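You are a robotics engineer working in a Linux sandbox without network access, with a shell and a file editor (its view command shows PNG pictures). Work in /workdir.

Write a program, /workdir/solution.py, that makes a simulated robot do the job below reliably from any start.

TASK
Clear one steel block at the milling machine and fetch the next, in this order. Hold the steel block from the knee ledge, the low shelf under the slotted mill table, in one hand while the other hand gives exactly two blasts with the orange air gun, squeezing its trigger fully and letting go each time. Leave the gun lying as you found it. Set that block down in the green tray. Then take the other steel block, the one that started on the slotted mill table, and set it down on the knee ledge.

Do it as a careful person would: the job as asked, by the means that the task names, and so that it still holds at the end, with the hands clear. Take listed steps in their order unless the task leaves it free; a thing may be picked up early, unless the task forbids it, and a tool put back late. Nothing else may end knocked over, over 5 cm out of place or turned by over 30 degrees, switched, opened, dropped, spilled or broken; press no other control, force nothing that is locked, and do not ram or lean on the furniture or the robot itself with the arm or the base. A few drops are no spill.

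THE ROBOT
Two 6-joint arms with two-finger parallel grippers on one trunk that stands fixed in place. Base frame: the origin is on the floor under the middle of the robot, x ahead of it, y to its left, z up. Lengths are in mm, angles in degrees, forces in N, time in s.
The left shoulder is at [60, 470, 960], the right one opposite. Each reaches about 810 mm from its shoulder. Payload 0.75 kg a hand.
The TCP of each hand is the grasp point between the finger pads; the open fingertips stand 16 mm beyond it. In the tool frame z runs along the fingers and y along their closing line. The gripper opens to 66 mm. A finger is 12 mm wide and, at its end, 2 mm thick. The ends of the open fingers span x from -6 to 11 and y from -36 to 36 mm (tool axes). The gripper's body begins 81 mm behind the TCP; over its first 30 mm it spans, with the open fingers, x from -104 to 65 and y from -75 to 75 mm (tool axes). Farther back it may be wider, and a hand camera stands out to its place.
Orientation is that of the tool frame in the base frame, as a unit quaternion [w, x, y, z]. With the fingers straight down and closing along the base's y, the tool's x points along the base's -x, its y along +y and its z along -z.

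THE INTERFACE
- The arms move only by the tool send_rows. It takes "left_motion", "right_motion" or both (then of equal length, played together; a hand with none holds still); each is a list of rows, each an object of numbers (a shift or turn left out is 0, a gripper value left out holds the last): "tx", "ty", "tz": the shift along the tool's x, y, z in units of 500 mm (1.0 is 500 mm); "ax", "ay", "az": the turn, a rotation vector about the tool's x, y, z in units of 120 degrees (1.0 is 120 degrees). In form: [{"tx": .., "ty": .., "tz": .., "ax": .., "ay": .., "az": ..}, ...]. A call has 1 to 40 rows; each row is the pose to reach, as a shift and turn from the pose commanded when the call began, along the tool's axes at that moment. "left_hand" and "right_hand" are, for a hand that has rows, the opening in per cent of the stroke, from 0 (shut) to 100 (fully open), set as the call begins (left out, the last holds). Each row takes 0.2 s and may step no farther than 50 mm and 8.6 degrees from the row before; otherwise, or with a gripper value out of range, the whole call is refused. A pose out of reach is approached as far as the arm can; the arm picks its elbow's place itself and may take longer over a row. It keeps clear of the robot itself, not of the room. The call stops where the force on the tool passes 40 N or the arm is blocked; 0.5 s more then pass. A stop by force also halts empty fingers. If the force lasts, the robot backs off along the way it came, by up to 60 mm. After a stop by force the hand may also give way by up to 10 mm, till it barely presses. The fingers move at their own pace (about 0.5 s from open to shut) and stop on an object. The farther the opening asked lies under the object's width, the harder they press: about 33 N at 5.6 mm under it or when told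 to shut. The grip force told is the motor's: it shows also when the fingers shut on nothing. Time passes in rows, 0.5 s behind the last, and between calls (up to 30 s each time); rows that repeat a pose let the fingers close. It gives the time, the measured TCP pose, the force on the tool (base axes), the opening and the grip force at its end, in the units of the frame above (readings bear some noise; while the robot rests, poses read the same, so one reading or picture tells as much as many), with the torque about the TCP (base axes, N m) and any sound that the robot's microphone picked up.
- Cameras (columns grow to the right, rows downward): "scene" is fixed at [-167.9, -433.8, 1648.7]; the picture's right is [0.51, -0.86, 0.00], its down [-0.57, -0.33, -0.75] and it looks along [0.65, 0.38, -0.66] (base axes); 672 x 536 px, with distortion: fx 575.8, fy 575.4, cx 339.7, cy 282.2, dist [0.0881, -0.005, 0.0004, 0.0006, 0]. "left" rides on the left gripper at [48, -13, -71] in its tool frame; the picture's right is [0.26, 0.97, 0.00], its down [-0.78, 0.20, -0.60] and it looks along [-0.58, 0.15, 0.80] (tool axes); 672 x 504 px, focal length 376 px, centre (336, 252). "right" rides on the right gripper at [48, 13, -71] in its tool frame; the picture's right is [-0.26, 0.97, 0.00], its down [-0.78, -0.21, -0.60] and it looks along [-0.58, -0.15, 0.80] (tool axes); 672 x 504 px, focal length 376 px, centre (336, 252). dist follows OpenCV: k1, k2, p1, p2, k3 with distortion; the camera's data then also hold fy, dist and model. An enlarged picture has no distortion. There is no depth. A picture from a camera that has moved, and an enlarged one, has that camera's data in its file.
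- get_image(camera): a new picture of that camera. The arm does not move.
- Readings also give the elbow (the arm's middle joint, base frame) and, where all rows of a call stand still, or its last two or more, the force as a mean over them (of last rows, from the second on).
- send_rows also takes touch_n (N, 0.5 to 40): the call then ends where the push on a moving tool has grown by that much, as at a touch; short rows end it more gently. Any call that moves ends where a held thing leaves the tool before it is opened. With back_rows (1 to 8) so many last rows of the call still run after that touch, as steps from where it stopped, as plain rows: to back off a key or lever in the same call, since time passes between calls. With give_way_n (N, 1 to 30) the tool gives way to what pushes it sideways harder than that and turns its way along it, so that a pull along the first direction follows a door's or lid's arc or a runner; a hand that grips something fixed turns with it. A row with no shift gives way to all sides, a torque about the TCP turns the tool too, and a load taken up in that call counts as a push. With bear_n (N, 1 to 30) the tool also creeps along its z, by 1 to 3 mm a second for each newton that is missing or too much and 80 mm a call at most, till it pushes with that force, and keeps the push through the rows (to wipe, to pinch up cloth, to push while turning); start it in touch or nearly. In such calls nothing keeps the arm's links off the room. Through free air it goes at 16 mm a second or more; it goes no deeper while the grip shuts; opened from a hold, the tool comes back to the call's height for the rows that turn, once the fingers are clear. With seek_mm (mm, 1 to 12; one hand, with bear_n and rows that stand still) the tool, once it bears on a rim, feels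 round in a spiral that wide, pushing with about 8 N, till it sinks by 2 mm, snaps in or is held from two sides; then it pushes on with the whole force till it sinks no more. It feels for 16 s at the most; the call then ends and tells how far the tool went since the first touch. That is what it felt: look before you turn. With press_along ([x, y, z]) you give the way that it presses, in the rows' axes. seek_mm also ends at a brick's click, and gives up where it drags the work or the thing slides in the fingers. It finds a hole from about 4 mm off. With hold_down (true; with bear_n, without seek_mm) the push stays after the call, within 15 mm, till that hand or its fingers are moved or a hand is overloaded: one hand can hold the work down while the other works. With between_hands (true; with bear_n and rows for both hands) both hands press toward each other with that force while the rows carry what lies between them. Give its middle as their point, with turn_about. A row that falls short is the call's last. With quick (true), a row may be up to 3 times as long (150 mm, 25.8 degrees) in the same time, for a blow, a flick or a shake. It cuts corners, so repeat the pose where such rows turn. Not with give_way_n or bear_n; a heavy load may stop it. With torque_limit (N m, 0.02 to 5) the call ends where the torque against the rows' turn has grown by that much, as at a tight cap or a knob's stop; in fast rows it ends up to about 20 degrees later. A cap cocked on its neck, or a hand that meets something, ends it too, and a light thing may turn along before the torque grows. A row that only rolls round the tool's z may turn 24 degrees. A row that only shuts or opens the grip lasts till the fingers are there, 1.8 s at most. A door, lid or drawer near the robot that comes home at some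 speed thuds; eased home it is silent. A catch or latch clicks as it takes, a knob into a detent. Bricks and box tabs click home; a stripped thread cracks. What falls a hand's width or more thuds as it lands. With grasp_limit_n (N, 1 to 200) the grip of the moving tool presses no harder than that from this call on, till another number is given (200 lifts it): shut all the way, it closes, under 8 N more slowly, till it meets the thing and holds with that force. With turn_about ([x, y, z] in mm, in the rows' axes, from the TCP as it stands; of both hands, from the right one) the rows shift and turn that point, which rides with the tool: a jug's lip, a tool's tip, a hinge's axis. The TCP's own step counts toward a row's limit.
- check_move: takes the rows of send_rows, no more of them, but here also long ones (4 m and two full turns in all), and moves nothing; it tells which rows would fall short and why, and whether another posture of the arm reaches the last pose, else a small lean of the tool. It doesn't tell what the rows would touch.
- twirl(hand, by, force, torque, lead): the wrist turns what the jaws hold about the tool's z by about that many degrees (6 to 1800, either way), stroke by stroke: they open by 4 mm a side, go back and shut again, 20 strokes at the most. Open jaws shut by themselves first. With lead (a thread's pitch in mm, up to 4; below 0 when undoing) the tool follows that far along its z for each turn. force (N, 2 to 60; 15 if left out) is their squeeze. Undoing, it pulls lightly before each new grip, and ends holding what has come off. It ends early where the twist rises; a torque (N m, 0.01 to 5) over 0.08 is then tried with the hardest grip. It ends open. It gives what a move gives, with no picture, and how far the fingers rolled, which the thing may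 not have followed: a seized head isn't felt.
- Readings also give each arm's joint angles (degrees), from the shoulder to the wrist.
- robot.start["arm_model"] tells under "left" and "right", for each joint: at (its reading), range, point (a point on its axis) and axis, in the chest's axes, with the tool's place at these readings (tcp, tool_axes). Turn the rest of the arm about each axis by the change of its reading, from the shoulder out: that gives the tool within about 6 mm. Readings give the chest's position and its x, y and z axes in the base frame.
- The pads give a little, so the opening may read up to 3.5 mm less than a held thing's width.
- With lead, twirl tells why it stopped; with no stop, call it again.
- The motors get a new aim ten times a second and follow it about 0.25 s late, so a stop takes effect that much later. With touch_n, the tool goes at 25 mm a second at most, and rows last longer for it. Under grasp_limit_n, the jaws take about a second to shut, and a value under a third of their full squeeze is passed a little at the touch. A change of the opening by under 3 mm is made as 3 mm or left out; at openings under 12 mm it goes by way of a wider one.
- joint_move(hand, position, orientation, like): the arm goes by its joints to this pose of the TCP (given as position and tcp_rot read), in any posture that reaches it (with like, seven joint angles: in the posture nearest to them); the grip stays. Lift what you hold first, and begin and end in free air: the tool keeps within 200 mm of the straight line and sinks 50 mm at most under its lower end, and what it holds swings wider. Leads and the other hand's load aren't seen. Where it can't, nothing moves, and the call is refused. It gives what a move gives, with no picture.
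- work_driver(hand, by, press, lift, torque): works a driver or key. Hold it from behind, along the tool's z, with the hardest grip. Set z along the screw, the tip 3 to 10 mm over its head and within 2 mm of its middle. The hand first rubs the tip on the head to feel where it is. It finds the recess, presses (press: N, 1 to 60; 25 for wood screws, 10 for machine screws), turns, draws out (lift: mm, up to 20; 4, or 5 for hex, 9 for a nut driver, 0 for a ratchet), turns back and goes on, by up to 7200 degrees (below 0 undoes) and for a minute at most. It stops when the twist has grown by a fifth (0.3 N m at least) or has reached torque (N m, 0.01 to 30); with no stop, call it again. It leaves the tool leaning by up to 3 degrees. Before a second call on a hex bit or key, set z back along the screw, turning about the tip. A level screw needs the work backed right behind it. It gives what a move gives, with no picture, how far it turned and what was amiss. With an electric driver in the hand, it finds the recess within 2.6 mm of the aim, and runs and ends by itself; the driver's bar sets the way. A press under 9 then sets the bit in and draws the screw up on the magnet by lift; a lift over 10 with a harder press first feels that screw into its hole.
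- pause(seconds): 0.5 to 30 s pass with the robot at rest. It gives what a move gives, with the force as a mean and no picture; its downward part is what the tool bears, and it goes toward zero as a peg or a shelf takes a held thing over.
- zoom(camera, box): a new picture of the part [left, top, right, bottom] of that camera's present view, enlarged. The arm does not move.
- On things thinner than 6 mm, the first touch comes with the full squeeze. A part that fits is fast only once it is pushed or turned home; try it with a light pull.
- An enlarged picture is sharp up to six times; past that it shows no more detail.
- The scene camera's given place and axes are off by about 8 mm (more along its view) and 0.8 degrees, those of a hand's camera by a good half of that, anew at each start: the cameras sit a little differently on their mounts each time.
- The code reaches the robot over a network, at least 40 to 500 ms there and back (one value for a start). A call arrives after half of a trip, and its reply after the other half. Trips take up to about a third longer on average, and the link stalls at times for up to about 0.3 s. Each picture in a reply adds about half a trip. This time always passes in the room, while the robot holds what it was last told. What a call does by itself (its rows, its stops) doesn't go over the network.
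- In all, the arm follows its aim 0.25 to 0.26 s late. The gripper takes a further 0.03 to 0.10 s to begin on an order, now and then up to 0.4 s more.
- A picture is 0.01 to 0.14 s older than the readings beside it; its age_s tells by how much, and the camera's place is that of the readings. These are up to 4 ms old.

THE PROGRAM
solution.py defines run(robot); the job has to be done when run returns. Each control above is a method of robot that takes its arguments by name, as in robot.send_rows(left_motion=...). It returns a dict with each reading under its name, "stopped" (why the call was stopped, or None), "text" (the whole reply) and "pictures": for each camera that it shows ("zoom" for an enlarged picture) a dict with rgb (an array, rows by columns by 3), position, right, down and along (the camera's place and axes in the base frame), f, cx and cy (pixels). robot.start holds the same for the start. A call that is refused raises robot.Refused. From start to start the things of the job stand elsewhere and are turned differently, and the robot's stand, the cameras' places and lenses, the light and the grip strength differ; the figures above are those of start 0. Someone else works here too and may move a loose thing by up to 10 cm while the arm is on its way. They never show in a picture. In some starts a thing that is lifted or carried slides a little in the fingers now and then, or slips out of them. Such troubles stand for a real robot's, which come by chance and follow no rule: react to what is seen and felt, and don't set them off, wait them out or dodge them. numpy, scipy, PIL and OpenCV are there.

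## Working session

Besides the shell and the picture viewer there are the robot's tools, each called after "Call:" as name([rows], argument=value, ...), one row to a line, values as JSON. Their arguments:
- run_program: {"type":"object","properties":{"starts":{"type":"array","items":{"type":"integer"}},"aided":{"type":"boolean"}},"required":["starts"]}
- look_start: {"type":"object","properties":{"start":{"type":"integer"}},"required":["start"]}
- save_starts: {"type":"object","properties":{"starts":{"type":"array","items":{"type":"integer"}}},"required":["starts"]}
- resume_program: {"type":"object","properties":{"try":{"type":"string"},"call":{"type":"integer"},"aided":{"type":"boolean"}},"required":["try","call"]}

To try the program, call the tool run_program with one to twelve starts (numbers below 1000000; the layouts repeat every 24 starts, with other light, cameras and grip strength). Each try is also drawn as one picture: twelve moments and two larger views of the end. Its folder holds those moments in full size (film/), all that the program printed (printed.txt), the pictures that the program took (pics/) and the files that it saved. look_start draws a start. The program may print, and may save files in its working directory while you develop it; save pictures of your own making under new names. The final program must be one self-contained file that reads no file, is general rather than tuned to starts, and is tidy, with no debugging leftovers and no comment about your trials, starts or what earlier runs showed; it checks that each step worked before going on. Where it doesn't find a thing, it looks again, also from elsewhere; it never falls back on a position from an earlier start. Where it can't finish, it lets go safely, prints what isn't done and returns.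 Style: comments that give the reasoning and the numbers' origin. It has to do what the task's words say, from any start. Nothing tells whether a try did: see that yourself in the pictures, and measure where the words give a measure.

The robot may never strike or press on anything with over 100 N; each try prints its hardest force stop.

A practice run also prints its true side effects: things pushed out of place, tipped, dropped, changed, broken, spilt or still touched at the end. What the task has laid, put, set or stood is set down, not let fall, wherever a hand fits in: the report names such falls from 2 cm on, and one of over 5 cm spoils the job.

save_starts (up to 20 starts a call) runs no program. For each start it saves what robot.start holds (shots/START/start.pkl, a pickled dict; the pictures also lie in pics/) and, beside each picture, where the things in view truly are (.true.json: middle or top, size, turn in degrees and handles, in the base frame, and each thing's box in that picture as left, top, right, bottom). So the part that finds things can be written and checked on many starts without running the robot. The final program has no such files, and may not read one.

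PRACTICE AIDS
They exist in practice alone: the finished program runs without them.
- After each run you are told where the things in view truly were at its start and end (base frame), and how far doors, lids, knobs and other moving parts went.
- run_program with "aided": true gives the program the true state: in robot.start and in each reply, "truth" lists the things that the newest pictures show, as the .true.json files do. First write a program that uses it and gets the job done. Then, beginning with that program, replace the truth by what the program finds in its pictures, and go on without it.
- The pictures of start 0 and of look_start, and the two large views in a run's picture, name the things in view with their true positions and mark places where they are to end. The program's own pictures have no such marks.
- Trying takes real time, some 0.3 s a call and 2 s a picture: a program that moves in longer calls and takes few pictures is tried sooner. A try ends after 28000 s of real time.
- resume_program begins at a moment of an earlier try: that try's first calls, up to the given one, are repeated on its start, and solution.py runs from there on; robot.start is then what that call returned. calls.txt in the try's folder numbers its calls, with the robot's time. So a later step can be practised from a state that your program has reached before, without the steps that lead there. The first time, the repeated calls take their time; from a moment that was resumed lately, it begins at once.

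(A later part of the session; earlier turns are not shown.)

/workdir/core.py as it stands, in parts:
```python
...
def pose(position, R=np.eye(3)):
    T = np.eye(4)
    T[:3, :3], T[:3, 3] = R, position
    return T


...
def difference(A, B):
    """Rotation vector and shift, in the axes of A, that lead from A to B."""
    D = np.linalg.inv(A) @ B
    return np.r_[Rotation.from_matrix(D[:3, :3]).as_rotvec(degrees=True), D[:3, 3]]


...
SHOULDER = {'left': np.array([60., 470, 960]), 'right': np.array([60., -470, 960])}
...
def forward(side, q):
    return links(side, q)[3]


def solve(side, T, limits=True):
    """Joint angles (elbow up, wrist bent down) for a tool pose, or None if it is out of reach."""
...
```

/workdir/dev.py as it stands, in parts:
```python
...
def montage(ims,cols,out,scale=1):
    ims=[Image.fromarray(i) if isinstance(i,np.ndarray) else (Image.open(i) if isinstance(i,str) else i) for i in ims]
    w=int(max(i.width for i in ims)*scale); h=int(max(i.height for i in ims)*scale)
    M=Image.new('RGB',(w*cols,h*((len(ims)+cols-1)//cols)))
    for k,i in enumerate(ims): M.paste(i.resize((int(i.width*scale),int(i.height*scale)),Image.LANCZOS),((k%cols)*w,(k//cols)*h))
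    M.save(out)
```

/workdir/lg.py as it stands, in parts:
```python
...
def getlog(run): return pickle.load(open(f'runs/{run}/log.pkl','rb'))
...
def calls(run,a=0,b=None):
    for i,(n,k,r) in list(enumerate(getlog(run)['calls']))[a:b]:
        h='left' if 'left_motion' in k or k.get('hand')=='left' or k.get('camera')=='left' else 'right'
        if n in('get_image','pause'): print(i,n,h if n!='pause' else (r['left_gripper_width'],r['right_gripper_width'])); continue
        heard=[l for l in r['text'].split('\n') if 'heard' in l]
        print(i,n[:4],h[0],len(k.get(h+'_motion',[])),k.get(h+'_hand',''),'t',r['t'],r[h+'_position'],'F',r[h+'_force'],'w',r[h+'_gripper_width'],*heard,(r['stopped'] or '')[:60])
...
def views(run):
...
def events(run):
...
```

Call:
run_program(starts=[101,102,103,106,107,108,119,121])

```text
start 101: the program ran to its end; ended at 288 s after 123 calls; force stops 0; side effects: none; picture: runs/010_start101/film.png
truly, at the start (base frame, mm): half-chamfered steel block middle [406.0, 71.0, 746.0], turned -16.0 degrees; orange air gun trigger middle [417.0, -134.0, 738.0], turned to -0.0 degrees (shut 0.0, open 14.0); green tray top [560.0, 206.0, 942.0], turned -91.0 degrees; raw steel block middle [555.0, -390.0, 958.0], turned -178.0 degrees; mill knee ledge top [400.0, -75.0, 728.0], turned -90.0 degrees; left table handwheel middle [558.0, 486.0, 873.0], turned to 0.0 degrees (shut 0.0, open 360.0); mains switch middle [458.0, -125.0, 1422.0], turned to 90.0 degrees (shut 0.0, open 90.0); green tray middle [560.0, 206.0, 954.0], turned -90.0 degrees; spindle middle [625.0, -70.0, 1168.0], turned to 0.0 degrees (shut 0.0, open 360.0); saddle lock lever middle [463.0, -272.0, 805.0], turned to 0.0 degrees (shut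 0.0, open 70.0); speed dial middle [458.0, -125.0, 1475.0], turned to 0.0 degrees (shut -50.0, open 50.0); quill middle [625.0, -70.0, 1292.0], slid to -0.0 (shut 0.0, open 60.0); air blow gun middle [402.0, -101.0, 739.0], turned -94.0 degrees; mill table middle [599.0, -46.0, 911.0], slid to 0.0 (shut -60.0, open 60.0); flat file middle [631.0, -476.0, 947.0], turned -94.0 degrees
truly, at the end (base frame, mm): half-chamfered steel block middle [569.0, 206.0, 962.0], turned -3.0 degrees; orange air gun trigger middle [416.0, -138.0, 738.0], turned to -0.0 degrees (shut 0.0, open 14.0); green tray top [560.0, 206.0, 942.0], turned -91.0 degrees; raw steel block middle [389.0, 64.0, 746.0], turned -59.0 degrees; mill knee ledge top [400.0, -75.0, 728.0], turned -90.0 degrees; flat file middle [631.0, -476.0, 947.0], turned -94.0 degrees; left table handwheel middle [558.0, 486.0, 873.0], turned to 0.0 degrees (shut 0.0, open 360.0); green tray middle [560.0, 206.0, 954.0], turned -90.0 degrees; saddle lock lever middle [463.0, -272.0, 805.0], turned to 0.0 degrees (shut 0.0, open 70.0); right table handwheel middle [578.0, -586.0, 858.0], turned to 0.0 degrees (shut 0.0, open 360.0)
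truly, parts that move: orange air gun trigger turns from 0 (shut) to 14 (open) degrees: -0 at the start, -0 to 14 on the way, -0 at the end; left table handwheel turns from 0 (shut) to 360 (open) degrees: 0 at the start, 0 to 0 on the way, 0 at the end; mains switch turns from 0 (shut) to 90 (open) degrees: 90 at the start, 90 to 90 on the way, 90 at the end; spindle turns from 0 (shut) to 360 (open) degrees: 0 at the start, 0 to 0 on the way, 0 at the end; saddle lock lever turns from 0 (shut) to 70 (open) degrees: 0 at the start, 0 to 0 on the way, 0 at the end; speed dial turns from -50 (shut) to 50 (open) degrees: 0 at the start, 0 to 0 on the way, 0 at the end; quill slides from 0 (shut) to 60 (open) mm: -0 at the start, -0 to -0 on the way, -0 at the end; mill table slides from -60 (shut) to 60 (open) mm: 0 at the start, 0 to 0 on the way, 0 at the end
Done.

start 102: the program ran to its end; ended at 1351 s after 271 calls; force stops 0; side effects: none; picture: runs/010_start102/film.png
truly, at the start (base frame, mm): half-chamfered steel block middle [378.0, 72.0, 746.0], turned -21.0 degrees; orange air gun trigger middle [417.0, -134.0, 738.0], turned to -0.0 degrees (shut 0.0, open 14.0); green tray top [560.0, 206.0, 942.0], turned -91.0 degrees; raw steel block middle [556.0, -238.0, 958.0], turned 9.0 degrees; mill knee ledge top [400.0, -75.0, 728.0], turned -90.0 degrees; mains switch middle [458.0, -125.0, 1422.0], turned to 90.0 degrees (shut 0.0, open 90.0); green tray middle [560.0, 206.0, 954.0], turned -90.0 degrees; table lock lever middle [470.0, 65.0, 815.0], turned to 0.0 degrees (shut 0.0, open 70.0); spindle middle [625.0, -70.0, 1168.0], turned to 0.0 degrees (shut 0.0, open 360.0); saddle lock lever middle [463.0, -272.0,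 805.0], turned to 0.0 degrees (shut 0.0, open 70.0); quill middle [625.0, -70.0, 1292.0], slid to -0.0 (shut 0.0, open 60.0); mill table middle [599.0, -46.0, 911.0], slid to 0.0 (shut -60.0, open 60.0); air blow gun middle [402.0, -101.0, 739.0], turned -94.0 degrees; flat file middle [631.0, -476.0, 947.0], turned -94.0 degrees
truly, at the end (base frame, mm): half-chamfered steel block middle [378.0, 72.0, 746.0], turned -21.0 degrees; orange air gun trigger middle [417.0, -134.0, 738.0], turned to -0.0 degrees (shut 0.0, open 14.0); green tray top [560.0, 206.0, 942.0], turned -91.0 degrees; raw steel block middle [556.0, -238.0, 958.0], turned 9.0 degrees; mill knee ledge top [400.0, -75.0, 728.0], turned -90.0 degrees; flat file middle [631.0, -476.0, 947.0], turned -94.0 degrees; green tray middle [560.0, 206.0, 954.0], turned -90.0 degrees; saddle lock lever middle [463.0, -272.0, 805.0], turned to 0.0 degrees (shut 0.0, open 70.0); right table handwheel middle [578.0, -586.0, 858.0], turned to 0.0 degrees (shut 0.0, open 360.0)
truly, parts that move: orange air gun trigger turns from 0 (shut) to 14 (open) degrees: -0 at the start, -0 to -0 on the way, -0 at the end; mains switch turns from 0 (shut) to 90 (open) degrees: 90 at the start, 90 to 90 on the way, 90 at the end; table lock lever turns from 0 (shut) to 70 (open) degrees: 0 at the start, 0 to 0 on the way, 0 at the end; spindle turns from 0 (shut) to 360 (open) degrees: 0 at the start, 0 to 0 on the way, 0 at the end; saddle lock lever turns from 0 (shut) to 70 (open) degrees: 0 at the start, 0 to 0 on the way, 0 at the end; quill slides from 0 (shut) to 60 (open) mm: -0 at the start, -0 to -0 on the way, -0 at the end; mill table slides from -60 (shut) to 60 (open) mm: 0 at the start, 0 to 0 on the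 way, 0 at the end; left table handwheel turns from 0 (shut) to 360 (open) degrees: 0 at the start, 0 to 0 on the way, 0 at the end
the block from the ledge is not seen from close by
the block from the ledge is not seen from close by
the block from the ledge is not seen from close by
the block from the ledge is not seen from close by
the block from the ledge is not seen from close by
the block from the ledge is not seen from close by
Not done: the two blasts; setting the block from the ledge in the tray; setting the block from the table on the ledge

start 103: the program ran to its end; ended at 192 s after 95 calls; force stops 7, the hardest at 40 N; side effects: none; picture: runs/010_start103/film.png
truly, at the start (base frame, mm): half-chamfered steel block middle [385.0, -25.0, 746.0], turned -74.0 degrees; orange air gun trigger middle [417.0, -234.0, 738.0], turned to -0.0 degrees (shut 0.0, open 14.0); green tray top [560.0, 106.0, 942.0], turned -91.0 degrees; raw steel block middle [623.0, -333.0, 958.0], turned -55.0 degrees; mill knee ledge top [400.0, -175.0, 728.0], turned -90.0 degrees; left table handwheel middle [558.0, 386.0, 873.0], turned to 0.0 degrees (shut 0.0, open 360.0); quill lock lever middle [593.0, -298.0, 1332.0], turned to 0.0 degrees (shut 0.0, open 80.0); spindle middle [625.0, -170.0, 1168.0], turned to 0.0 degrees (shut 0.0, open 360.0); mains switch middle [458.0, -225.0, 1422.0], turned to 90.0 degrees (shut 0.0, open 90.0); saddle lock lever middle [463.0, -372.0, 805.0], turned to 0.0 degrees (shut 0.0, open 70.0); quill middle [625.0, -170.0, 1292.0], slid to -0.0 (shut 0.0, open 60.0); flat file middle [631.0, -576.0, 947.0], turned -94.0 degrees; mill table middle [599.0, -146.0, 911.0], slid to 0.0 (shut -60.0, open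 60.0); air blow gun middle [402.0, -201.0, 739.0], turned -94.0 degrees; green tray middle [560.0, 106.0, 954.0], turned -90.0 degrees; saddle middle [615.0, -175.0, 806.0], slid to 0.0 (shut -20.0, open 40.0)
truly, at the end (base frame, mm): half-chamfered steel block middle [387.0, -31.0, 746.0], turned -111.0 degrees; orange air gun trigger middle [417.0, -234.0, 738.0], turned to -0.0 degrees (shut 0.0, open 14.0); green tray top [560.0, 106.0, 942.0], turned -91.0 degrees; raw steel block middle [623.0, -333.0, 958.0], turned -55.0 degrees; mill knee ledge top [400.0, -175.0, 728.0], turned -90.0 degrees; flat file middle [631.0, -576.0, 947.0], turned -94.0 degrees; left table handwheel middle [558.0, 386.0, 873.0], turned to 0.0 degrees (shut 0.0, open 360.0); saddle lock lever middle [463.0, -372.0, 805.0], turned to 0.0 degrees (shut 0.0, open 70.0); quill lock lever middle [593.0, -298.0, 1332.0], turned to 0.0 degrees (shut 0.0, open 80.0); mains switch middle [458.0, -225.0, 1422.0], turned to 90.0 degrees (shut 0.0, open 90.0); spindle middle [625.0, -170.0, 1168.0], turned to 0.0 degrees (shut 0.0, open 360.0); green tray middle [560.0, 106.0, 954.0], turned -90.0 degrees
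truly, parts that move: orange air gun trigger turns from 0 (shut) to 14 (open) degrees: -0 at the start, -0 to -0 on the way, -0 at the end; left table handwheel turns from 0 (shut) to 360 (open) degrees: 0 at the start, 0 to 0 on the way, 0 at the end; quill lock lever turns from 0 (shut) to 80 (open) degrees: 0 at the start, 0 to 0 on the way, 0 at the end; spindle turns from 0 (shut) to 360 (open) degrees: 0 at the start, 0 to 0 on the way, 0 at the end; mains switch turns from 0 (shut) to 90 (open) degrees: 90 at the start, 90 to 90 on the way, 90 at the end; saddle lock lever turns from 0 (shut) to 70 (open) degrees: 0 at the start, 0 to 0 on the way, 0 at the end; quill slides from 0 (shut) to 60 (open) mm: -0 at the start, -0 to -0 on the way, -0 at the end; mill table slides from -60 (shut) to 60 (open) mm: 0 at the start, 0 to 0 on the way, 0 at the end
the left arm stopped in row 2 (left hand): the force on the tool passed its limit at 40 N (the readings are from after the stop); the commanded pose is now the measured one
the left arm stopped in row 3 (left hand): the force on the tool passed its limit at 40 N (the readings are from after the stop); the commanded pose is now the measured one
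the left arm stopped in row 3 (left hand): the force on the tool passed its limit at 40 N (the readings are from after the stop); the commanded pose is now the measured one
the left arm stopped in row 4 (left hand): the force on the tool passed its limit at 40 N (the readings are from after the stop); the commanded pose is now the measured one
the left arm stopped in row 3 (left hand): the force on the tool passed its limit at 40 N (the readings are from after the stop); the commanded pose is now the measured one
the left arm stopped in row 4 (left hand): the force on the tool passed its limit at 40 N (the readings are from after the stop); the commanded pose is now the measured one
the left arm stopped in row 4 (left hand): the force on the tool passed its limit at 40 N (the readings are from after the stop); the commanded pose is now the measured one
Not done: the two blasts; setting the block from the ledge in the tray; setting the block from the table on the ledge

start 106: the program ran to its end; ended at 302 s after 122 calls; force stops 0; side effects: none; picture: runs/010_start106/film.png
truly, at the start (base frame, mm): half-chamfered steel block middle [424.0, 71.0, 746.0], turned 65.0 degrees; orange air gun trigger middle [417.0, -134.0, 738.0], turned to -0.0 degrees (shut 0.0, open 14.0); green tray top [560.0, 206.0, 942.0], turned -91.0 degrees; raw steel block middle [505.0, -262.0, 958.0], turned 150.0 degrees; mill knee ledge top [400.0, -75.0, 728.0], turned -90.0 degrees; spindle middle [625.0, -70.0, 1168.0], turned to 0.0 degrees (shut 0.0, open 360.0); green tray middle [560.0, 206.0, 954.0], turned -90.0 degrees; quill lock lever middle [593.0, -198.0, 1332.0], turned to 0.0 degrees (shut 0.0, open 80.0); table lock lever middle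 [470.0, 65.0, 815.0], turned to 0.0 degrees (shut 0.0, open 70.0); saddle lock lever middle [463.0, -272.0, 805.0], turned to 0.0 degrees (shut 0.0, open 70.0); quill middle [625.0, -70.0, 1292.0], slid to -0.0 (shut 0.0, open 60.0); mill table middle [599.0, -46.0, 911.0], slid to 0.0 (shut -60.0, open 60.0); air blow gun middle [402.0, -101.0, 739.0], turned -94.0 degrees; flat file middle [631.0, -476.0, 947.0], turned -94.0 degrees
truly, at the end (base frame, mm): half-chamfered steel block middle [563.0, 209.0, 962.0], turned 89.0 degrees; orange air gun trigger middle [413.0, -138.0, 738.0], turned to -0.0 degrees (shut 0.0, open 14.0); green tray top [560.0, 206.0, 942.0], turned -91.0 degrees; raw steel block middle [389.0, 64.0, 746.0], turned -151.0 degrees; mill knee ledge top [400.0, -75.0, 728.0], turned -90.0 degrees; flat file middle [631.0, -476.0, 947.0], turned -94.0 degrees; green tray middle [560.0, 206.0, 954.0], turned -90.0 degrees; saddle lock lever middle [463.0, -272.0, 805.0], turned to 0.0 degrees (shut 0.0, open 70.0); right table handwheel middle [578.0, -586.0, 858.0], turned to 0.0 degrees (shut 0.0, open 360.0); quill lock lever middle [593.0, -198.0, 1332.0], turned to 0.0 degrees (shut 0.0, open 80.0)
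truly, parts that move: orange air gun trigger turns from 0 (shut) to 14 (open) degrees: -0 at the start, -0 to 14 on the way, -0 at the end; spindle turns from 0 (shut) to 360 (open) degrees: 0 at the start, 0 to 0 on the way, 0 at the end; quill lock lever turns from 0 (shut) to 80 (open) degrees: 0 at the start, 0 to 0 on the way, 0 at the end; table lock lever turns from 0 (shut) to 70 (open) degrees: 0 at the start, 0 to 0 on the way, 0 at the end; saddle lock lever turns from 0 (shut) to 70 (open) degrees: 0 at the start, 0 to 0 on the way, 0 at the end; quill slides from 0 (shut) to 60 (open) mm: -0 at the start, -0 to -0 on the way, -0 at the end; mill table slides from -60 (shut) to 60 (open) mm: 0 at the start, 0 to 0 on the way, 0 at the end; left table handwheel turns from 0 (shut) to 360 (open) degrees: 0 at the start, 0 to 0 on the way, 0 at the end
Done.

start 107: the program ran to its end; ended at 260 s after 119 calls; force stops 0; side effects: none; picture: runs/010_start107/film.png
truly, at the start (base frame, mm): half-chamfered steel block middle [392.0, 65.0, 746.0], turned -76.0 degrees; orange air gun trigger middle [417.0, -134.0, 738.0], turned to -0.0 degrees (shut 0.0, open 14.0); green tray top [560.0, 206.0, 942.0], turned -91.0 degrees; raw steel block middle [625.0, -391.0, 958.0], turned -173.0 degrees; mill knee ledge top [400.0, -75.0, 728.0], turned -90.0 degrees; left table handwheel middle [558.0, 486.0, 873.0], turned to 0.0 degrees (shut 0.0, open 360.0); spindle middle [625.0, -70.0, 1168.0], turned to 0.0 degrees (shut 0.0, open 360.0); green tray middle [560.0, 206.0, 954.0], turned -90.0 degrees; saddle lock lever middle [463.0, -272.0, 805.0], turned to 0.0 degrees (shut 0.0, open 70.0); quill middle [625.0, -70.0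, 1292.0], slid to -0.0 (shut 0.0, open 60.0); mill table middle [599.0, -46.0, 911.0], slid to 0.0 (shut -60.0, open 60.0); air blow gun middle [402.0, -101.0, 739.0], turned -94.0 degrees; flat file middle [631.0, -476.0, 947.0], turned -94.0 degrees; table lock lever middle [470.0, 65.0, 815.0], turned to 0.0 degrees (shut 0.0, open 70.0)
truly, at the end (base frame, mm): half-chamfered steel block middle [567.0, 202.0, 962.0], turned -91.0 degrees; orange air gun trigger middle [415.0, -138.0, 738.0], turned to -0.0 degrees (shut 0.0, open 14.0); green tray top [560.0, 206.0, 942.0], turned -91.0 degrees; mill knee ledge top [400.0, -75.0, 728.0], turned -90.0 degrees; flat file middle [631.0, -476.0, 947.0], turned -94.0 degrees; left table handwheel middle [558.0, 486.0, 873.0], turned to 0.0 degrees (shut 0.0, open 360.0); green tray middle [560.0, 206.0, 954.0], turned -90.0 degrees; saddle lock lever middle [463.0, -272.0, 805.0], turned to 0.0 degrees (shut 0.0, open 70.0); right table handwheel middle [578.0, -586.0, 858.0], turned to 0.0 degrees (shut 0.0, open 360.0)
truly, parts that move: orange air gun trigger turns from 0 (shut) to 14 (open) degrees: -0 at the start, -0 to 14 on the way, -0 at the end; left table handwheel turns from 0 (shut) to 360 (open) degrees: 0 at the start, 0 to 0 on the way, 0 at the end; spindle turns from 0 (shut) to 360 (open) degrees: 0 at the start, 0 to 0 on the way, 0 at the end; saddle lock lever turns from 0 (shut) to 70 (open) degrees: 0 at the start, 0 to 0 on the way, 0 at the end; quill slides from 0 (shut) to 60 (open) mm: -0 at the start, -0 to -0 on the way, -0 at the end; mill table slides from -60 (shut) to 60 (open) mm: 0 at the start, 0 to 0 on the way, 0 at the end; table lock lever turns from 0 (shut) to 70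 (open) degrees: 0 at the start, 0 to 0 on the way, 0 at the end; right table handwheel turns from 0 (shut) to 360 (open) degrees: 0 at the start, 0 to 0 on the way, 0 at the end
Done.

start 108: the program ran to its end; ended at 246 s after 125 calls; force stops 0; side effects: block knee on the floor; block knee was dropped, not set down; half-chamfered steel block was let fall 76 cm into its place; picture: runs/010_start108/film.png
truly, at the start (base frame, mm): half-chamfered steel block middle [386.0, 72.0, 746.0], turned 179.0 degrees; orange air gun trigger middle [417.0, -134.0, 738.0], turned to -0.0 degrees (shut 0.0, open 14.0); green tray top [560.0, 205.0, 942.0], turned -91.0 degrees; raw steel block middle [505.0, -307.0, 958.0], turned -38.0 degrees; mill knee ledge top [400.0, -75.0, 728.0], turned -90.0 degrees; mains switch middle [458.0, -125.0, 1422.0], turned to 90.0 degrees (shut 0.0, open 90.0); green tray middle [560.0, 205.0, 954.0], turned -90.0 degrees; table lock lever middle [470.0, 65.0, 815.0], turned to 0.0 degrees (shut 0.0, open 70.0); spindle middle [625.0, -70.0, 1168.0], turned to 0.0 degrees (shut 0.0, open 360.0); mill table middle [599.0, -46.0, 911.0], slid to 0.0 (shut -60.0, open 60.0); quill middle [625.0, -70.0, 1292.0], slid to -0.0 (shut 0.0, open 60.0); saddle lock lever middle [463.0, -272.0, 805.0], turned to 0.0 degrees (shut 0.0, open 70.0); air blow gun middle [402.0, -101.0, 739.0], turned -94.0 degrees
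truly, at the end (base frame, mm): orange air gun trigger middle [414.0, -138.0, 738.0], turned to -0.0 degrees (shut 0.0, open 14.0); green tray top [560.0, 205.0, 942.0], turned -91.0 degrees; raw steel block middle [505.0, -307.0, 958.0], turned -38.0 degrees; mill knee ledge top [400.0, -75.0, 728.0], turned -90.0 degrees; flat file middle [631.0, -476.0, 947.0], turned -94.0 degrees; left table handwheel middle [558.0, 485.0, 873.0], turned to 0.0 degrees (shut 0.0, open 360.0); green tray middle [560.0, 205.0, 954.0], turned -90.0 degrees; saddle lock lever middle [463.0, -272.0, 805.0], turned to 0.0 degrees (shut 0.0, open 70.0); right table handwheel middle [578.0, -586.0, 858.0], turned to 0.0 degrees (shut 0.0, open 360.0)
truly, parts that move: orange air gun trigger turns from 0 (shut) to 14 (open) degrees: -0 at the start, -0 to 14 on the way, -0 at the end; mains switch turns from 0 (shut) to 90 (open) degrees: 90 at the start, 90 to 90 on the way, 90 at the end; table lock lever turns from 0 (shut) to 70 (open) degrees: 0 at the start, 0 to 0 on the way, 0 at the end; spindle turns from 0 (shut) to 360 (open) degrees: 0 at the start, 0 to 0 on the way, 0 at the end; mill table slides from -60 (shut) to 60 (open) mm: 0 at the start, 0 to 0 on the way, 0 at the end; quill slides from 0 (shut) to 60 (open) mm: -0 at the start, -0 to -0 on the way, -0 at the end; saddle lock lever turns from 0 (shut) to 70 (open) degrees: 0 at the start, 0 to 0 on the way, 0 at the end; left table handwheel turns from 0 (shut) to 360 (open) degrees: 0 at the start, 0 to 0 on the way, 0 at the end
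the left arm stopped in row 5 (left hand): the held thing left the tool; the commanded pose is now the measured one
the block from the ledge is not in the left hand
the block from the ledge is not seen
the block from the ledge is not seen
the block from the ledge is not seen
the block from the ledge is not seen
the block from the ledge is not seen
Not done: setting the block from the ledge in the tray; setting the block from the table on the ledge

start 119: the program ran to its end; ended at 1776 s after 342 calls; force stops 0; side effects: none; picture: runs/010_start119/film.png
truly, at the start (base frame, mm): half-chamfered steel block middle [423.0, 73.0, 746.0], turned 37.0 degrees; orange air gun trigger middle [417.0, -134.0, 738.0], turned to -0.0 degrees (shut 0.0, open 14.0); green tray top [560.0, 206.0, 942.0], turned -91.0 degrees; raw steel block middle [558.0, -409.0, 958.0], turned -9.0 degrees; mill knee ledge top [400.0, -75.0, 728.0], turned -90.0 degrees; left table handwheel middle [558.0, 486.0, 873.0], turned to 0.0 degrees (shut 0.0, open 360.0); mains switch middle [458.0, -125.0, 1422.0], turned to 90.0 degrees (shut 0.0, open 90.0); spindle middle [625.0, -70.0, 1168.0], turned to 0.0 degrees (shut 0.0, open 360.0); green tray middle [560.0, 206.0, 954.0], turned -90.0 degrees; quill lock lever middle [593.0, -198.0, 1332.0], turned to 0.0 degrees (shut 0.0, open 80.0); saddle lock lever middle [463.0, -272.0, 805.0], turned to 0.0 degrees (shut 0.0, open 70.0); quill middle [625.0, -70.0, 1292.0], slid to -0.0 (shut 0.0, open 60.0); speed dial middle [458.0, -125.0, 1475.0], turned to 0.0 degrees (shut -50.0, open 50.0); mill table middle [599.0, -46.0, 911.0], slid to 0.0 (shut -60.0, open 60.0); air blow gun middle [402.0, -101.0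, 739.0], turned -94.0 degrees; flat file middle [631.0, -476.0, 947.0], turned -94.0 degrees
truly, at the end (base frame, mm): half-chamfered steel block middle [423.0, 73.0, 746.0], turned 37.0 degrees; orange air gun trigger middle [417.0, -134.0, 738.0], turned to -0.0 degrees (shut 0.0, open 14.0); green tray top [560.0, 206.0, 942.0], turned -91.0 degrees; raw steel block middle [558.0, -409.0, 958.0], turned -9.0 degrees; mill knee ledge top [400.0, -75.0, 728.0], turned -90.0 degrees; flat file middle [631.0, -476.0, 947.0], turned -94.0 degrees; left table handwheel middle [558.0, 486.0, 873.0], turned to 0.0 degrees (shut 0.0, open 360.0); green tray middle [560.0, 206.0, 954.0], turned -90.0 degrees; saddle lock lever middle [463.0, -272.0, 805.0], turned to 0.0 degrees (shut 0.0, open 70.0); right table handwheel middle [578.0, -586.0, 858.0], turned to 0.0 degrees (shut 0.0, open 360.0); quill lock lever middle [593.0, -198.0, 1332.0], turned to 0.0 degrees (shut 0.0, open 80.0)
truly, parts that move: orange air gun trigger turns from 0 (shut) to 14 (open) degrees: -0 at the start, -0 to -0 on the way, -0 at the end; left table handwheel turns from 0 (shut) to 360 (open) degrees: 0 at the start, 0 to 0 on the way, 0 at the end; mains switch turns from 0 (shut) to 90 (open) degrees: 90 at the start, 90 to 90 on the way, 90 at the end; spindle turns from 0 (shut) to 360 (open) degrees: 0 at the start, 0 to 0 on the way, 0 at the end; quill lock lever turns from 0 (shut) to 80 (open) degrees: 0 at the start, 0 to 0 on the way, 0 at the end; saddle lock lever turns from 0 (shut) to 70 (open) degrees: 0 at the start, 0 to 0 on the way, 0 at the end; quill slides from 0 (shut) to 60 (open) mm: -0 at the start, -0 to -0 on the way, -0 at the end; speed dial turns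 from -50 (shut) to 50 (open) degrees: 0 at the start, 0 to 0 on the way, 0 at the end
the block from the ledge is not seen from close by
the block from the ledge is not seen from close by
the block from the ledge is not seen from close by
the block from the ledge is not seen from close by
the block from the ledge is not seen from close by
the block from the ledge is not seen from close by
Not done: the two blasts; setting the block from the ledge in the tray; setting the block from the table on the ledge

start 121: the program ran to its end; ended at 302 s after 129 calls; force stops 0; side effects: none; picture: runs/010_start121/film.png
truly, at the start (base frame, mm): half-chamfered steel block middle [413.0, -29.0, 746.0], turned 77.0 degrees; orange air gun trigger middle [417.0, -234.0, 738.0], turned to -0.0 degrees (shut 0.0, open 14.0); green tray top [560.0, 105.0, 942.0], turned -91.0 degrees; raw steel block middle [633.0, -313.0, 958.0], turned -175.0 degrees; mill knee ledge top [400.0, -175.0, 728.0], turned -90.0 degrees; left table handwheel middle [558.0, 385.0, 873.0], turned to 0.0 degrees (shut 0.0, open 360.0); quill lock lever middle [593.0, -298.0, 1332.0], turned to 0.0 degrees (shut 0.0, open 80.0); flat file middle [631.0, -576.0, 947.0], turned -94.0 degrees; saddle lock lever middle [463.0, -372.0, 805.0], turned to 0.0 degrees (shut 0.0, open 70.0); spindle middle [625.0, -170.0, 1168.0], turned to 0.0 degrees (shut 0.0, open 360.0); quill middle [625.0, -170.0, 1292.0], slid to -0.0 (shut 0.0, open 60.0); mill table middle [599.0, -146.0, 911.0], slid to 0.0 (shut -60.0, open 60.0); air blow gun middle [402.0, -201.0, 739.0], turned -94.0 degrees; green tray middle [560.0, 105.0, 954.0], turned -90.0 degrees
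truly, at the end (base frame, mm): half-chamfered steel block middle [560.0, 106.0, 962.0], turned 80.0 degrees; orange air gun trigger middle [414.0, -239.0, 738.0], turned to -0.0 degrees (shut 0.0, open 14.0); green tray top [560.0, 105.0, 942.0], turned -91.0 degrees; raw steel block middle [386.0, -34.0, 746.0], turned -151.0 degrees; mill knee ledge top [400.0, -175.0, 728.0], turned -90.0 degrees; flat file middle [631.0, -576.0, 947.0], turned -94.0 degrees; left table handwheel middle [558.0, 385.0, 873.0], turned to 0.0 degrees (shut 0.0, open 360.0); saddle lock lever middle [463.0, -372.0, 805.0], turned to 0.0 degrees (shut 0.0, open 70.0); quill lock lever middle [593.0, -298.0, 1332.0], turned to 0.0 degrees (shut 0.0, open 80.0); spindle middle [625.0, -170.0, 1168.0], turned to 0.0 degrees (shut 0.0, open 360.0)
truly, parts that move: orange air gun trigger turns from 0 (shut) to 14 (open) degrees: -0 at the start, -0 to 14 on the way, -0 at the end; left table handwheel turns from 0 (shut) to 360 (open) degrees: 0 at the start, 0 to 0 on the way, 0 at the end; quill lock lever turns from 0 (shut) to 80 (open) degrees: 0 at the start, 0 to 0 on the way, 0 at the end; saddle lock lever turns from 0 (shut) to 70 (open) degrees: 0 at the start, 0 to 0 on the way, 0 at the end; spindle turns from 0 (shut) to 360 (open) degrees: 0 at the start, 0 to 0 on the way, 0 at the end; quill slides from 0 (shut) to 60 (open) mm: -0 at the start, -0 to -0 on the way, -0 at the end; mill table slides from -60 (shut) to 60 (open) mm: 0 at the start, 0 to 0 on the way, 0 at the end; table lock lever turns from 0 (shut) to 70 (open) degrees: 0 at the start, 0 to 0 on the way, 0 at the end
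Done.
```

```bash
cd /workdir && python - <<'E'
from lg import *
import io,contextlib
for s in (102,119):
    o=io.StringIO()
    with contextlib.redirect_stdout(o): events(f'010_start{s}')
    print(s); print('\n'.join(o.getvalue().split('\n')[3:9]))
print(103); calls('010_start103',37,56)
print(108); calls('010_start108',58,76)
L=getlog('010_start108')
for i,(n,k,r) in enumerate(L['calls']):
    if r.get('stopped'): print(i,r['text'][:900])
ims=[views('010_start102')[k].rgb for k in (12,13)]+[views('010_start119')[k].rgb for k in (12,13)]
montage([(255*(i/255)**0.7).astype(np.uint8) for i in ims],4,'my/g6.png',0.55)
E
```

```text
102
  35 block  0.89 [372.1  72.9 746. ] -21.0 
  38 block  0.45 [369.3  73.9 746. ] -21.0 
  41 block  0.88 [372.1  72.9 746. ] -22.5 
  44 block  0.46 [369.4  74.  746. ] -21.0 
  47 block  0.88 [372.1  72.9 746. ] -22.5 
  50 block  0.44 [369.4  74.  746. ] -21.0 
119
  35 block  0.87 [420.9  76.  746. ] 37.5 
  39 block  0.38 [414.2  79.  746. ] 46.5 
  43 block  0.89 [420.9  76.  746. ] 37.5 
  47 block  0.35 [413.9  79.  746. ] 46.5 
  51 block  0.89 [420.9  76.  746. ] 37.5 
  55 block  0.38 [414.2  79.  746. ] 46.5 
103
37 send l 12  t 96.6 [350.5, -27.8, 793.4] F [-7.5, 28.3, 4.8] w 56.1 
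38 get_image left
39 send l 2  t 98.7 [359.2, -26.2, 783.1] F [-9.4, 26.1, 6.1] w 56.1 
40 send l 6  t 100.8 [384.9, -21.3, 751.5] F [-11.2, 25.6, 8.1] w 56.1 
41 send l 1 0.0 t 102.5 [385.8, -21.6, 751.7] F [-12.1, 27.0, 7.9] w 41.8 
42 pause (41.8, 66.0)
43 send l 3  t 105.3 [381.1, -15.2, 756.8] F [13.2, -31.0, -17.6] w 41.8 
44 send l 3  t 106.9 [383.1, -15.1, 763.8] F [5.3, -15.2, -20.8] w 41.8 
45 send l 2  t 108.3 [382.9, -15.4, 762.6] F [4.3, -13.2, -3.3] w 41.8 stopped in row 2 (left hand): the force on the tool passed i
46 pause (41.8, 66.0)
47 pause (41.8, 66.0)
48 send r 3  t 112.4 [298.6, -453.9, 1128.0] F [-9.8, -1.3, -10.2] w 66.0 
49 pause (41.8, 66.0)
50 send l 8  t 115.6 [379.7, -3.3, 754.1] F [-10.1, 27.8, 2.8] w 41.8 stopped in row 3 (left hand): the force on the tool passed i
51 pause (41.8, 66.0)
52 pause (41.8, 66.0)
53 send r 3  t 119.8 [292.7, -453.2, 1134.7] F [9.1, 0.7, 4.3] w 66.0 
54 pause (41.8, 66.0)
55 send l 8  t 123.2 [376.0, 10.6, 756.1] F [-8.9, 23.5, 2.0] w 41.8 stopped in row 3 (left hand): the force on the tool passed i
108
58 send r 1 0.0 t 118.8 [405.9, -159.6, 753.0] F [9.2, 12.3, -2.0] w 37.1 heard: click 
59 send r 1 100.0 t 120.2 [406.1, -159.7, 753.1] F [0.0, 1.4, 0.6] w 66.0 
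60 pause (41.8, 66.0)
61 send r 1 0.0 t 122.8 [406.0, -159.8, 753.0] F [0.7, 1.9, 0.4] w 37.2 heard: click 
62 send r 1 100.0 t 123.8 [406.1, -159.9, 753.0] F [0.7, 0.8, 0.2] w 66.0 
63 send r 1 100.0 t 124.5 [406.1, -159.9, 753.0] F [0.9, 1.3, 0.2] w 66.0 
64 send r 4  t 125.9 [405.2, -159.2, 777.4] F [-4.0, -4.7, -5.9] w 66.0 
65 send r 7  t 127.9 [367.6, -180.0, 797.3] F [11.9, 16.7, -7.8] w 66.0 
66 get_image right
67 send r 8  t 131.6 [323.7, -258.6, 830.3] F [8.1, 13.4, -6.8] w 66.0 
68 send r 28  t 137.8 [290.8, -455.4, 1132.2] F [2.2, 1.5, -6.9] w 66.0 
69 pause (41.8, 66.0)
70 send l 13  t 143.6 [371.3, 120.7, 873.0] F [-1.6, 3.1, -1.1] w 0.0 heard: thud stopped in row 5 (left hand): the held thing left the tool; 
71 pause (0.0, 66.0)
72 pause (0.0, 66.0)
73 send r 3  t 146.9 [298.4, -455.2, 1124.4] F [-6.3, -0.6, -3.1] w 66.0 
74 send l 1 84.84848484848484 t 148.1 [372.0, 120.3, 873.7] F [0.5, 1.2, 0.6] w 55.8 
75 send l 9  t 150.6 [333.1, 40.4, 970.9] F [-6.0, 17.3, -3.5] w 55.8 
70 t: 143.6
left_position: [371.3, 120.7, 873.0]
left_tcp_rot: [0.068, 0.941, -0.045, 0.329]
left_force: [-1.6, 3.1, -1.1]
left_wrist_torque: [-0.01, -0.05, -0.05]
left_gripper_width: 0.0
left_finger_force: 18.0
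left_joint angles: [59.3, 17.4, 0.0, 114.6, -58.4, 31.6, -79.3]
left_elbow: [134.8, 344.0, 1228.1]
right_position: [290.7, -455.5, 1134.0]
right_tcp_rot: [-0.009, -0.006, 1.0, -0.009]
right_force: [-2.5, -0.7, -2.8]
right_wrist_torque: [0.05, -0.24, 0.01]
right_gripper_width: 66.0
right_finger_force: 0.0
right_joint angles: [4.4, -21.8, 0.0, 97.7, -1.0, 105.2, 3.4]
right_elbow: [4.0, -474.0, 1260.9]
left joints allow a turn about the tool's z of: [90.0, -250.0]
chest position: [-0.0, -0.0, 960.2]
chest axes: [[1.0, 0.0, 0.0], [0.0, 1.0, 0.0], [0.0, 0.0, 1.0]]
heard: thud
stopped in row 5 (left hand): the held thing left the tool; the commanded pose is now the measured one
```

View /workdir/my/g6.png

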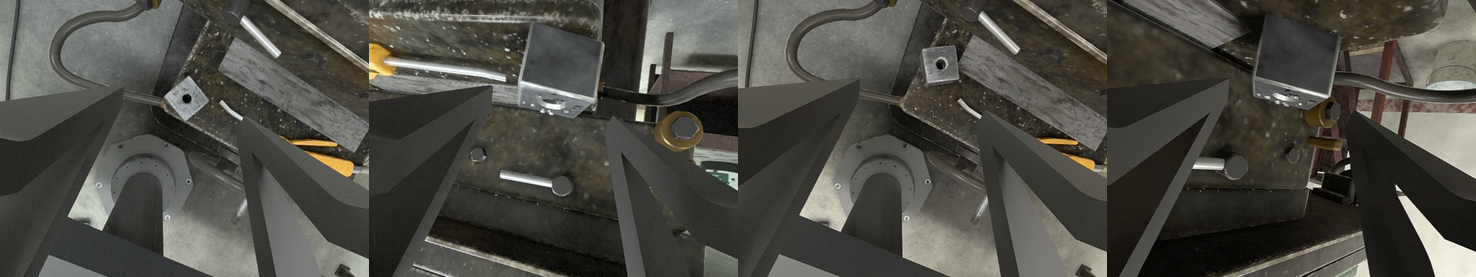

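```bash
cd /workdir && python - <<'E'
from lg import *
calls('010_start108',34,58)
L=getlog('010_start108')
for i in (44,47,57,69): print(i,{k:v for k,v in L['calls'][i][2].items() if k.startswith('left_') and k not in('left_elbow',)})
L=getlog('010_start103')
for i in (40,43,44,45): print(i,L['calls'][i][2]['left_joint angles'])
print(L['calls'][70][2].keys())
E
ls runs/010_start108 runs/010_start108/film
```

```text
34 get_image left
35 send l 10  t 84.5 [342.1, 67.0, 795.1] F [1.3, -2.7, 5.7] w 55.9 
36 get_image left
37 send l 2  t 86.0 [353.3, 68.9, 782.8] F [-5.9, 12.4, 6.2] w 55.9 
38 send l 5  t 87.5 [378.6, 69.4, 752.5] F [-6.8, 10.5, 6.9] w 55.9 
39 send l 1 0.0 t 89.2 [379.5, 67.8, 752.4] F [-4.0, 2.6, 7.1] w 41.8 
40 pause (41.8, 66.0)
41 send l 3  t 91.5 [376.0, 71.8, 763.6] F [8.6, -13.5, -17.2] w 41.8 
42 send l 2  t 92.5 [378.7, 67.9, 774.9] F [0.3, 0.7, -16.1] w 41.8 
43 pause (41.8, 66.0)
44 send l 6  t 96.1 [390.5, 67.1, 776.9] F [7.3, -14.8, -16.7] w 41.8 
45 send l 1  t 96.9 [389.1, 66.8, 776.7] F [-5.0, 10.6, 0.4] w 41.8 
46 send r 28  t 104.5 [319.8, -259.0, 821.7] F [0.5, -0.2, 4.8] w 66.0 
47 send r 8  t 106.7 [363.1, -178.3, 795.6] F [-9.2, -15.1, 4.3] w 66.0 
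48 get_image right
49 send r 1  t 108.5 [366.1, -180.0, 796.3] F [-10.4, -15.4, 2.9] w 66.0 
50 send r 7  t 110.5 [405.2, -161.3, 778.2] F [-12.8, -16.9, 4.1] w 66.0 
51 get_image right
52 send r 6  t 113.1 [408.4, -157.8, 755.0] F [-5.8, -7.6, 5.6] w 66.0 
53 send r 1  t 113.9 [405.1, -161.5, 750.4] F [11.8, 16.0, -6.7] w 66.0 
54 send r 1  t 114.7 [404.6, -160.5, 752.6] F [-4.0, -5.5, -7.2] w 66.0 
55 send r 1  t 115.5 [408.5, -160.2, 754.2] F [-2.7, -1.1, -6.3] w 66.0 
56 send r 1  t 116.3 [407.0, -159.0, 753.1] F [12.3, 16.5, -8.5] w 66.0 
57 pause (41.8, 66.0)
44 {'left_position': [390.5, 67.1, 776.9], 'left_tcp_rot': [0.087, 0.935, -0.123, 0.321], 'left_force': [7.3, -14.8, -16.7], 'left_wrist_torque': [0.22, -0.19, 0.18], 'left_gripper_width': 41.8, 'left_finger_force': 26.2, 'left_joint angles': [58.8, 36.5, 0.0, 104.6, -75.5, 22.5, -68.4]}
47 {'left_position': [389.7, 65.1, 777.8], 'left_tcp_rot': [0.088, 0.936, -0.115, 0.321], 'left_force': [-2.1, 5.2, -0.8], 'left_wrist_torque': [-0.07, 0.06, -0.13], 'left_gripper_width': 41.8, 'left_finger_force': 26.3, 'left_joint angles': [59.2, 36.6, 0.0, 104.1, -74.5, 23.1, -68.2]}
57 {'left_position': [390.0, 64.7, 777.4], 'left_tcp_rot': [0.087, 0.936, -0.114, 0.321], 'left_force': [-0.6, 2.9, -2.2], 'left_mean force': [-1.43, 2.87, -1.47], 'left_wrist_torque': [-0.03, 0.02, -0.09], 'left_gripper_width': 41.8, 'left_finger_force': 25.9, 'left_joint angles': [59.2, 36.7, 0.0, 104.0, -74.5, 23.2, -68.2]}
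69 {'left_position': [389.8, 64.6, 776.1], 'left_tcp_rot': [0.086, 0.936, -0.114, 0.321], 'left_force': [-1.0, 1.1, -2.9], 'left_mean force': [-0.9, 1.04, -2.61], 'left_wrist_torque': [0.0, 0.03, -0.05], 'left_gripper_width': 41.8, 'left_finger_force': 26.0, 'left_joint angles': [59.2, 36.9, 0.0, 103.9, -74.5, 23.2, -68.2]}
40 [68.6, 64.2, 0.0, 51.2, -41.8, 67.9, -73.9]
43 [68.6, 62.8, 0.0, 52.8, -40.9, 68.8, -74.9]
44 [68.5, 62.1, 0.0, 52.8, -41.0, 69.4, -75.2]
45 [68.5, 62.1, 0.0, 53.1, -41.2, 68.9, -74.5]
dict_keys(['stopped', 'text', 't', 'left_position', 'left_tcp_rot', 'left_force', 'left_wrist_torque', 'left_gripper_width', 'left_finger_force', 'left_joint angles', 'left_elbow', 'right_position', 'right_tcp_rot', 'right_force', 'right_wrist_torque', 'right_gripper_width', 'right_finger_force', 'right_joint angles', 'right_elbow', "left joints allow a turn about the tool's z of", 'chest position', 'chest axes', 'stops so far', 'stopped in row 4 (left hand)'])
runs/010_start108:
calls.txt
film
film.png
log.pkl
pics
printed.txt
solution.py

runs/010_start108/film:
00_0s.png
01_21s.png
02_35s.png
03_58s.png
04_84s.png
05_96s.png
06_117s.png
07_132s.png
08_156s.png
09_190s.png
10_215s.png
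11_246s.png
```

```bash
cd /workdir && cat > t7.py <<'E'
from lg import *
import glob
def jac(side,q):
    T=forward(side,q); J=[]
    for i in range(6):
        d=np.zeros(6); d[i]=0.01; s=difference(T,forward(side,q+d))/math.radians(0.01)
        J.append(np.r_[T[:3,:3]@s[3:]/1000,T[:3,:3]@np.radians(s[:3])])
    return np.array(J).T
def taus(run):
    out=[]
    for i,(n,k,r) in enumerate(getlog(run)['calls']):
        if n!='send_rows': continue
        h='left' if 'left_motion' in k else 'right'
        T=pose(r[h+'_position'],Rotation.from_quat(np.roll(r[h+'_tcp_rot'],-1)).as_matrix()); q=solve(h,T,False)
        out.append((i,h,r[h+'_finger_force']>10,q,jac(h,q).T@np.r_[r[h+'_force'],r[h+'_wrist_torque']],np.array(r[h+'_force'])))
    return out
if __name__=='__main__':
  for run in sorted(glob.glob('runs/009*')+glob.glob('runs/010*')):
    o=taus(run[5:]); s=run[9:]
    for h in ('left','right'):
        t=np.array([x[4] for x in o if x[1]==h and not x[2]]); s+=f"  {h[0]} {np.percentile(np.abs(t),92,axis=0).round(2)} maxF {max(np.linalg.norm(x[5]) for x in o if x[1]==h):.0f}"
    print(s)
  for x in taus('010_start103')[20:32]: print(x[0],x[1],x[2],x[3].round(),x[4].round(2),x[5])
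E
python t7.py
```

```text
start1  l [1.77 1.55 5.21 0.58 3.79 0.09] maxF 28  r [1.28 1.63 4.79 0.51 3.23 0.07] maxF 19
start16  l [1.39 1.43 5.07 0.81 3.48 0.09] maxF 23  r [1.98 2.05 5.2  0.6  4.04 0.07] maxF 28
start23  l [3.05 1.84 5.32 0.7  4.47 0.08] maxF 27  r [0.46 1.9  5.51 0.36 3.51 0.06] maxF 22
start4  l [0.96 2.32 5.31 0.7  3.59 0.09] maxF 22  r [1.68 2.05 5.03 0.63 3.92 0.08] maxF 26
start101  l [1.39 2.98 6.24 0.74 4.44 0.07] maxF 26  r [1.94 1.96 5.29 0.71 4.2  0.07] maxF 28
start102  l [1.24 3.69 3.73 0.54 2.55 0.14] maxF 20  r [0.56 1.87 4.95 0.27 2.97 0.05] maxF 20
start103  l [3.24 2.2  6.42 0.69 5.64 0.07] maxF 38  r [0.47 1.74 4.99 0.2  3.3  0.07] maxF 20
start106  l [1.48 2.5  5.68 0.69 3.95 0.08] maxF 25  r [1.5  2.88 5.74 0.7  3.94 0.08] maxF 30
start107  l [1.36 2.59 5.44 0.66 3.68 0.08] maxF 27  r [1.87 2.52 5.52 0.75 4.14 0.08] maxF 25
start108  l [1.86 1.36 5.57 0.56 3.86 0.09] maxF 26  r [1.69 2.89 5.47 0.88 3.82 0.05] maxF 22
start119  l [3.26 3.85 4.92 1.05 4.77 0.06] maxF 24  r [0.39 1.76 5.65 0.38 3.59 0.06] maxF 22
start121  l [2.02 1.81 5.14 0.64 3.9  0.1 ] maxF 29  r [1.16 2.59 4.5  0.61 3.35 0.1 ] maxF 20
34 left False [-66.  26.  81.  27.  58. 114.] [ 1.87  1.58  5.96 -0.45  3.83 -0.01] [-7.4 18.4 -2.4]
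36 left False [-62.  11.  98.  26.  54. 118.] [-2.1   0.34 -5.26  0.27 -3.45 -0.01] [  7.8 -18.5   0.5]
37 left False [-72.  58.  55.  41.  72.  73.] [ 4.25  1.87  6.4  -0.73  5.45  0.  ] [-7.5 28.3  4.8]
39 left False [-71.  60.  54.  40.  71.  73.] [ 3.39  1.72  6.26 -0.65  5.92 -0.03] [-9.4 26.1  6.1]
40 left False [-69.  64.  51.  42.  68.  74.] [ 3.14  1.44  6.   -0.87  5.92 -0.08] [-11.2  25.6   8.1]
41 left True [-69.  64.  51.  42.  68.  74.] [ 2.75  1.52  6.13 -0.73  5.72  0.03] [-12.1  27.    7.9]
43 left True [-69.  63.  53.  41.  69.  75.] [-3.84  2.82 -5.21  0.09 -7.4   0.02] [ 13.2 -31.  -17.6]
44 left True [-68.  62.  53.  41.  69.  75.] [-2.33  8.59  1.08 -1.76 -3.88 -0.08] [  5.3 -15.2 -20.8]
45 left True [-69.  62.  53.  41.  69.  74.] [-2.03 -0.56 -2.75  0.33 -2.44  0.07] [  4.3 -13.2  -3.3]
48 right False [  5. -20.  98.  -2. 105.   7.] [-0.08  0.33  3.8   0.01  1.46 -0.06] [ -9.8  -1.3 -10.2]
50 left True [-68.  60.  58.  42.  67.  73.] [ 3.78  4.17  7.83 -1.18  5.28  0.05] [-10.1  27.8   2.8]
53 right False [  5. -22.  98.  -2. 104.   7.] [ 0.01  0.66 -2.33 -0.12 -1.76 -0.  ] [9.1 0.7 4.3]
```

```bash
cd /workdir && cat > t8.py <<'E'
from t7 import *
D=[]
for run in sorted(glob.glob('runs/009*')+glob.glob('runs/010*')+glob.glob('runs/008*')+glob.glob('runs/007*')):
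    for i,h,ld,q,t,F in taus(run[5:])[:200]:
        J=jac(h,q)[:3]; T=forward(h,q)
        D.append((np.linalg.norm(T[:3,3]-SHOULDER[h]),q[2],1/np.linalg.svd(J)[1][-1],1/np.linalg.svd(J[:,:3])[1][-1],np.linalg.norm(F),ld,np.linalg.norm(F+[0,0,5*ld])))
D=np.array(D); print(len(D))
for c,name,edges in ((0,'reach',range(450,780,25)),(1,'q3',range(40,125,8)),(2,'1/s',np.arange(3,12,0.6)),(3,'1/s3',np.arange(3,14,0.8))):
    print(name,[(round(float(a),1),int(k.sum()),round(np.percentile(D[k,4],90)),round(D[k,4].max())) for a,b in zip(edges,edges[1:]) if (k:=(D[:,c]>=a)&(D[:,c]<b)).sum()>3])
E
python t8.py
```

```text
1582
reach [(450.0, 225, 20, 25), (475.0, 79, 22, 26), (500.0, 288, 22, 29), (525.0, 70, 22, 25), (550.0, 198, 23, 31), (575.0, 56, 26, 30), (600.0, 60, 28, 38), (625.0, 54, 28, 31), (650.0, 61, 24, 33)]
q3 [(40.0, 8, 30, 33), (48.0, 21, 30, 38), (56.0, 120, 26, 30), (64.0, 262, 23, 31), (72.0, 209, 21, 28), (80.0, 165, 21, 27), (88.0, 216, 19, 24), (96.0, 342, 16, 25), (104.0, 184, 17, 24), (112.0, 53, 14, 16)]
1/s [(3.0, 447, 19, 22), (3.6, 749, 22, 31), (4.2, 310, 25, 38), (4.8, 76, 24, 33)]
1/s3 [(4.6, 1258, 20, 27), (5.4, 244, 26, 31), (6.2, 79, 28, 38)]
```

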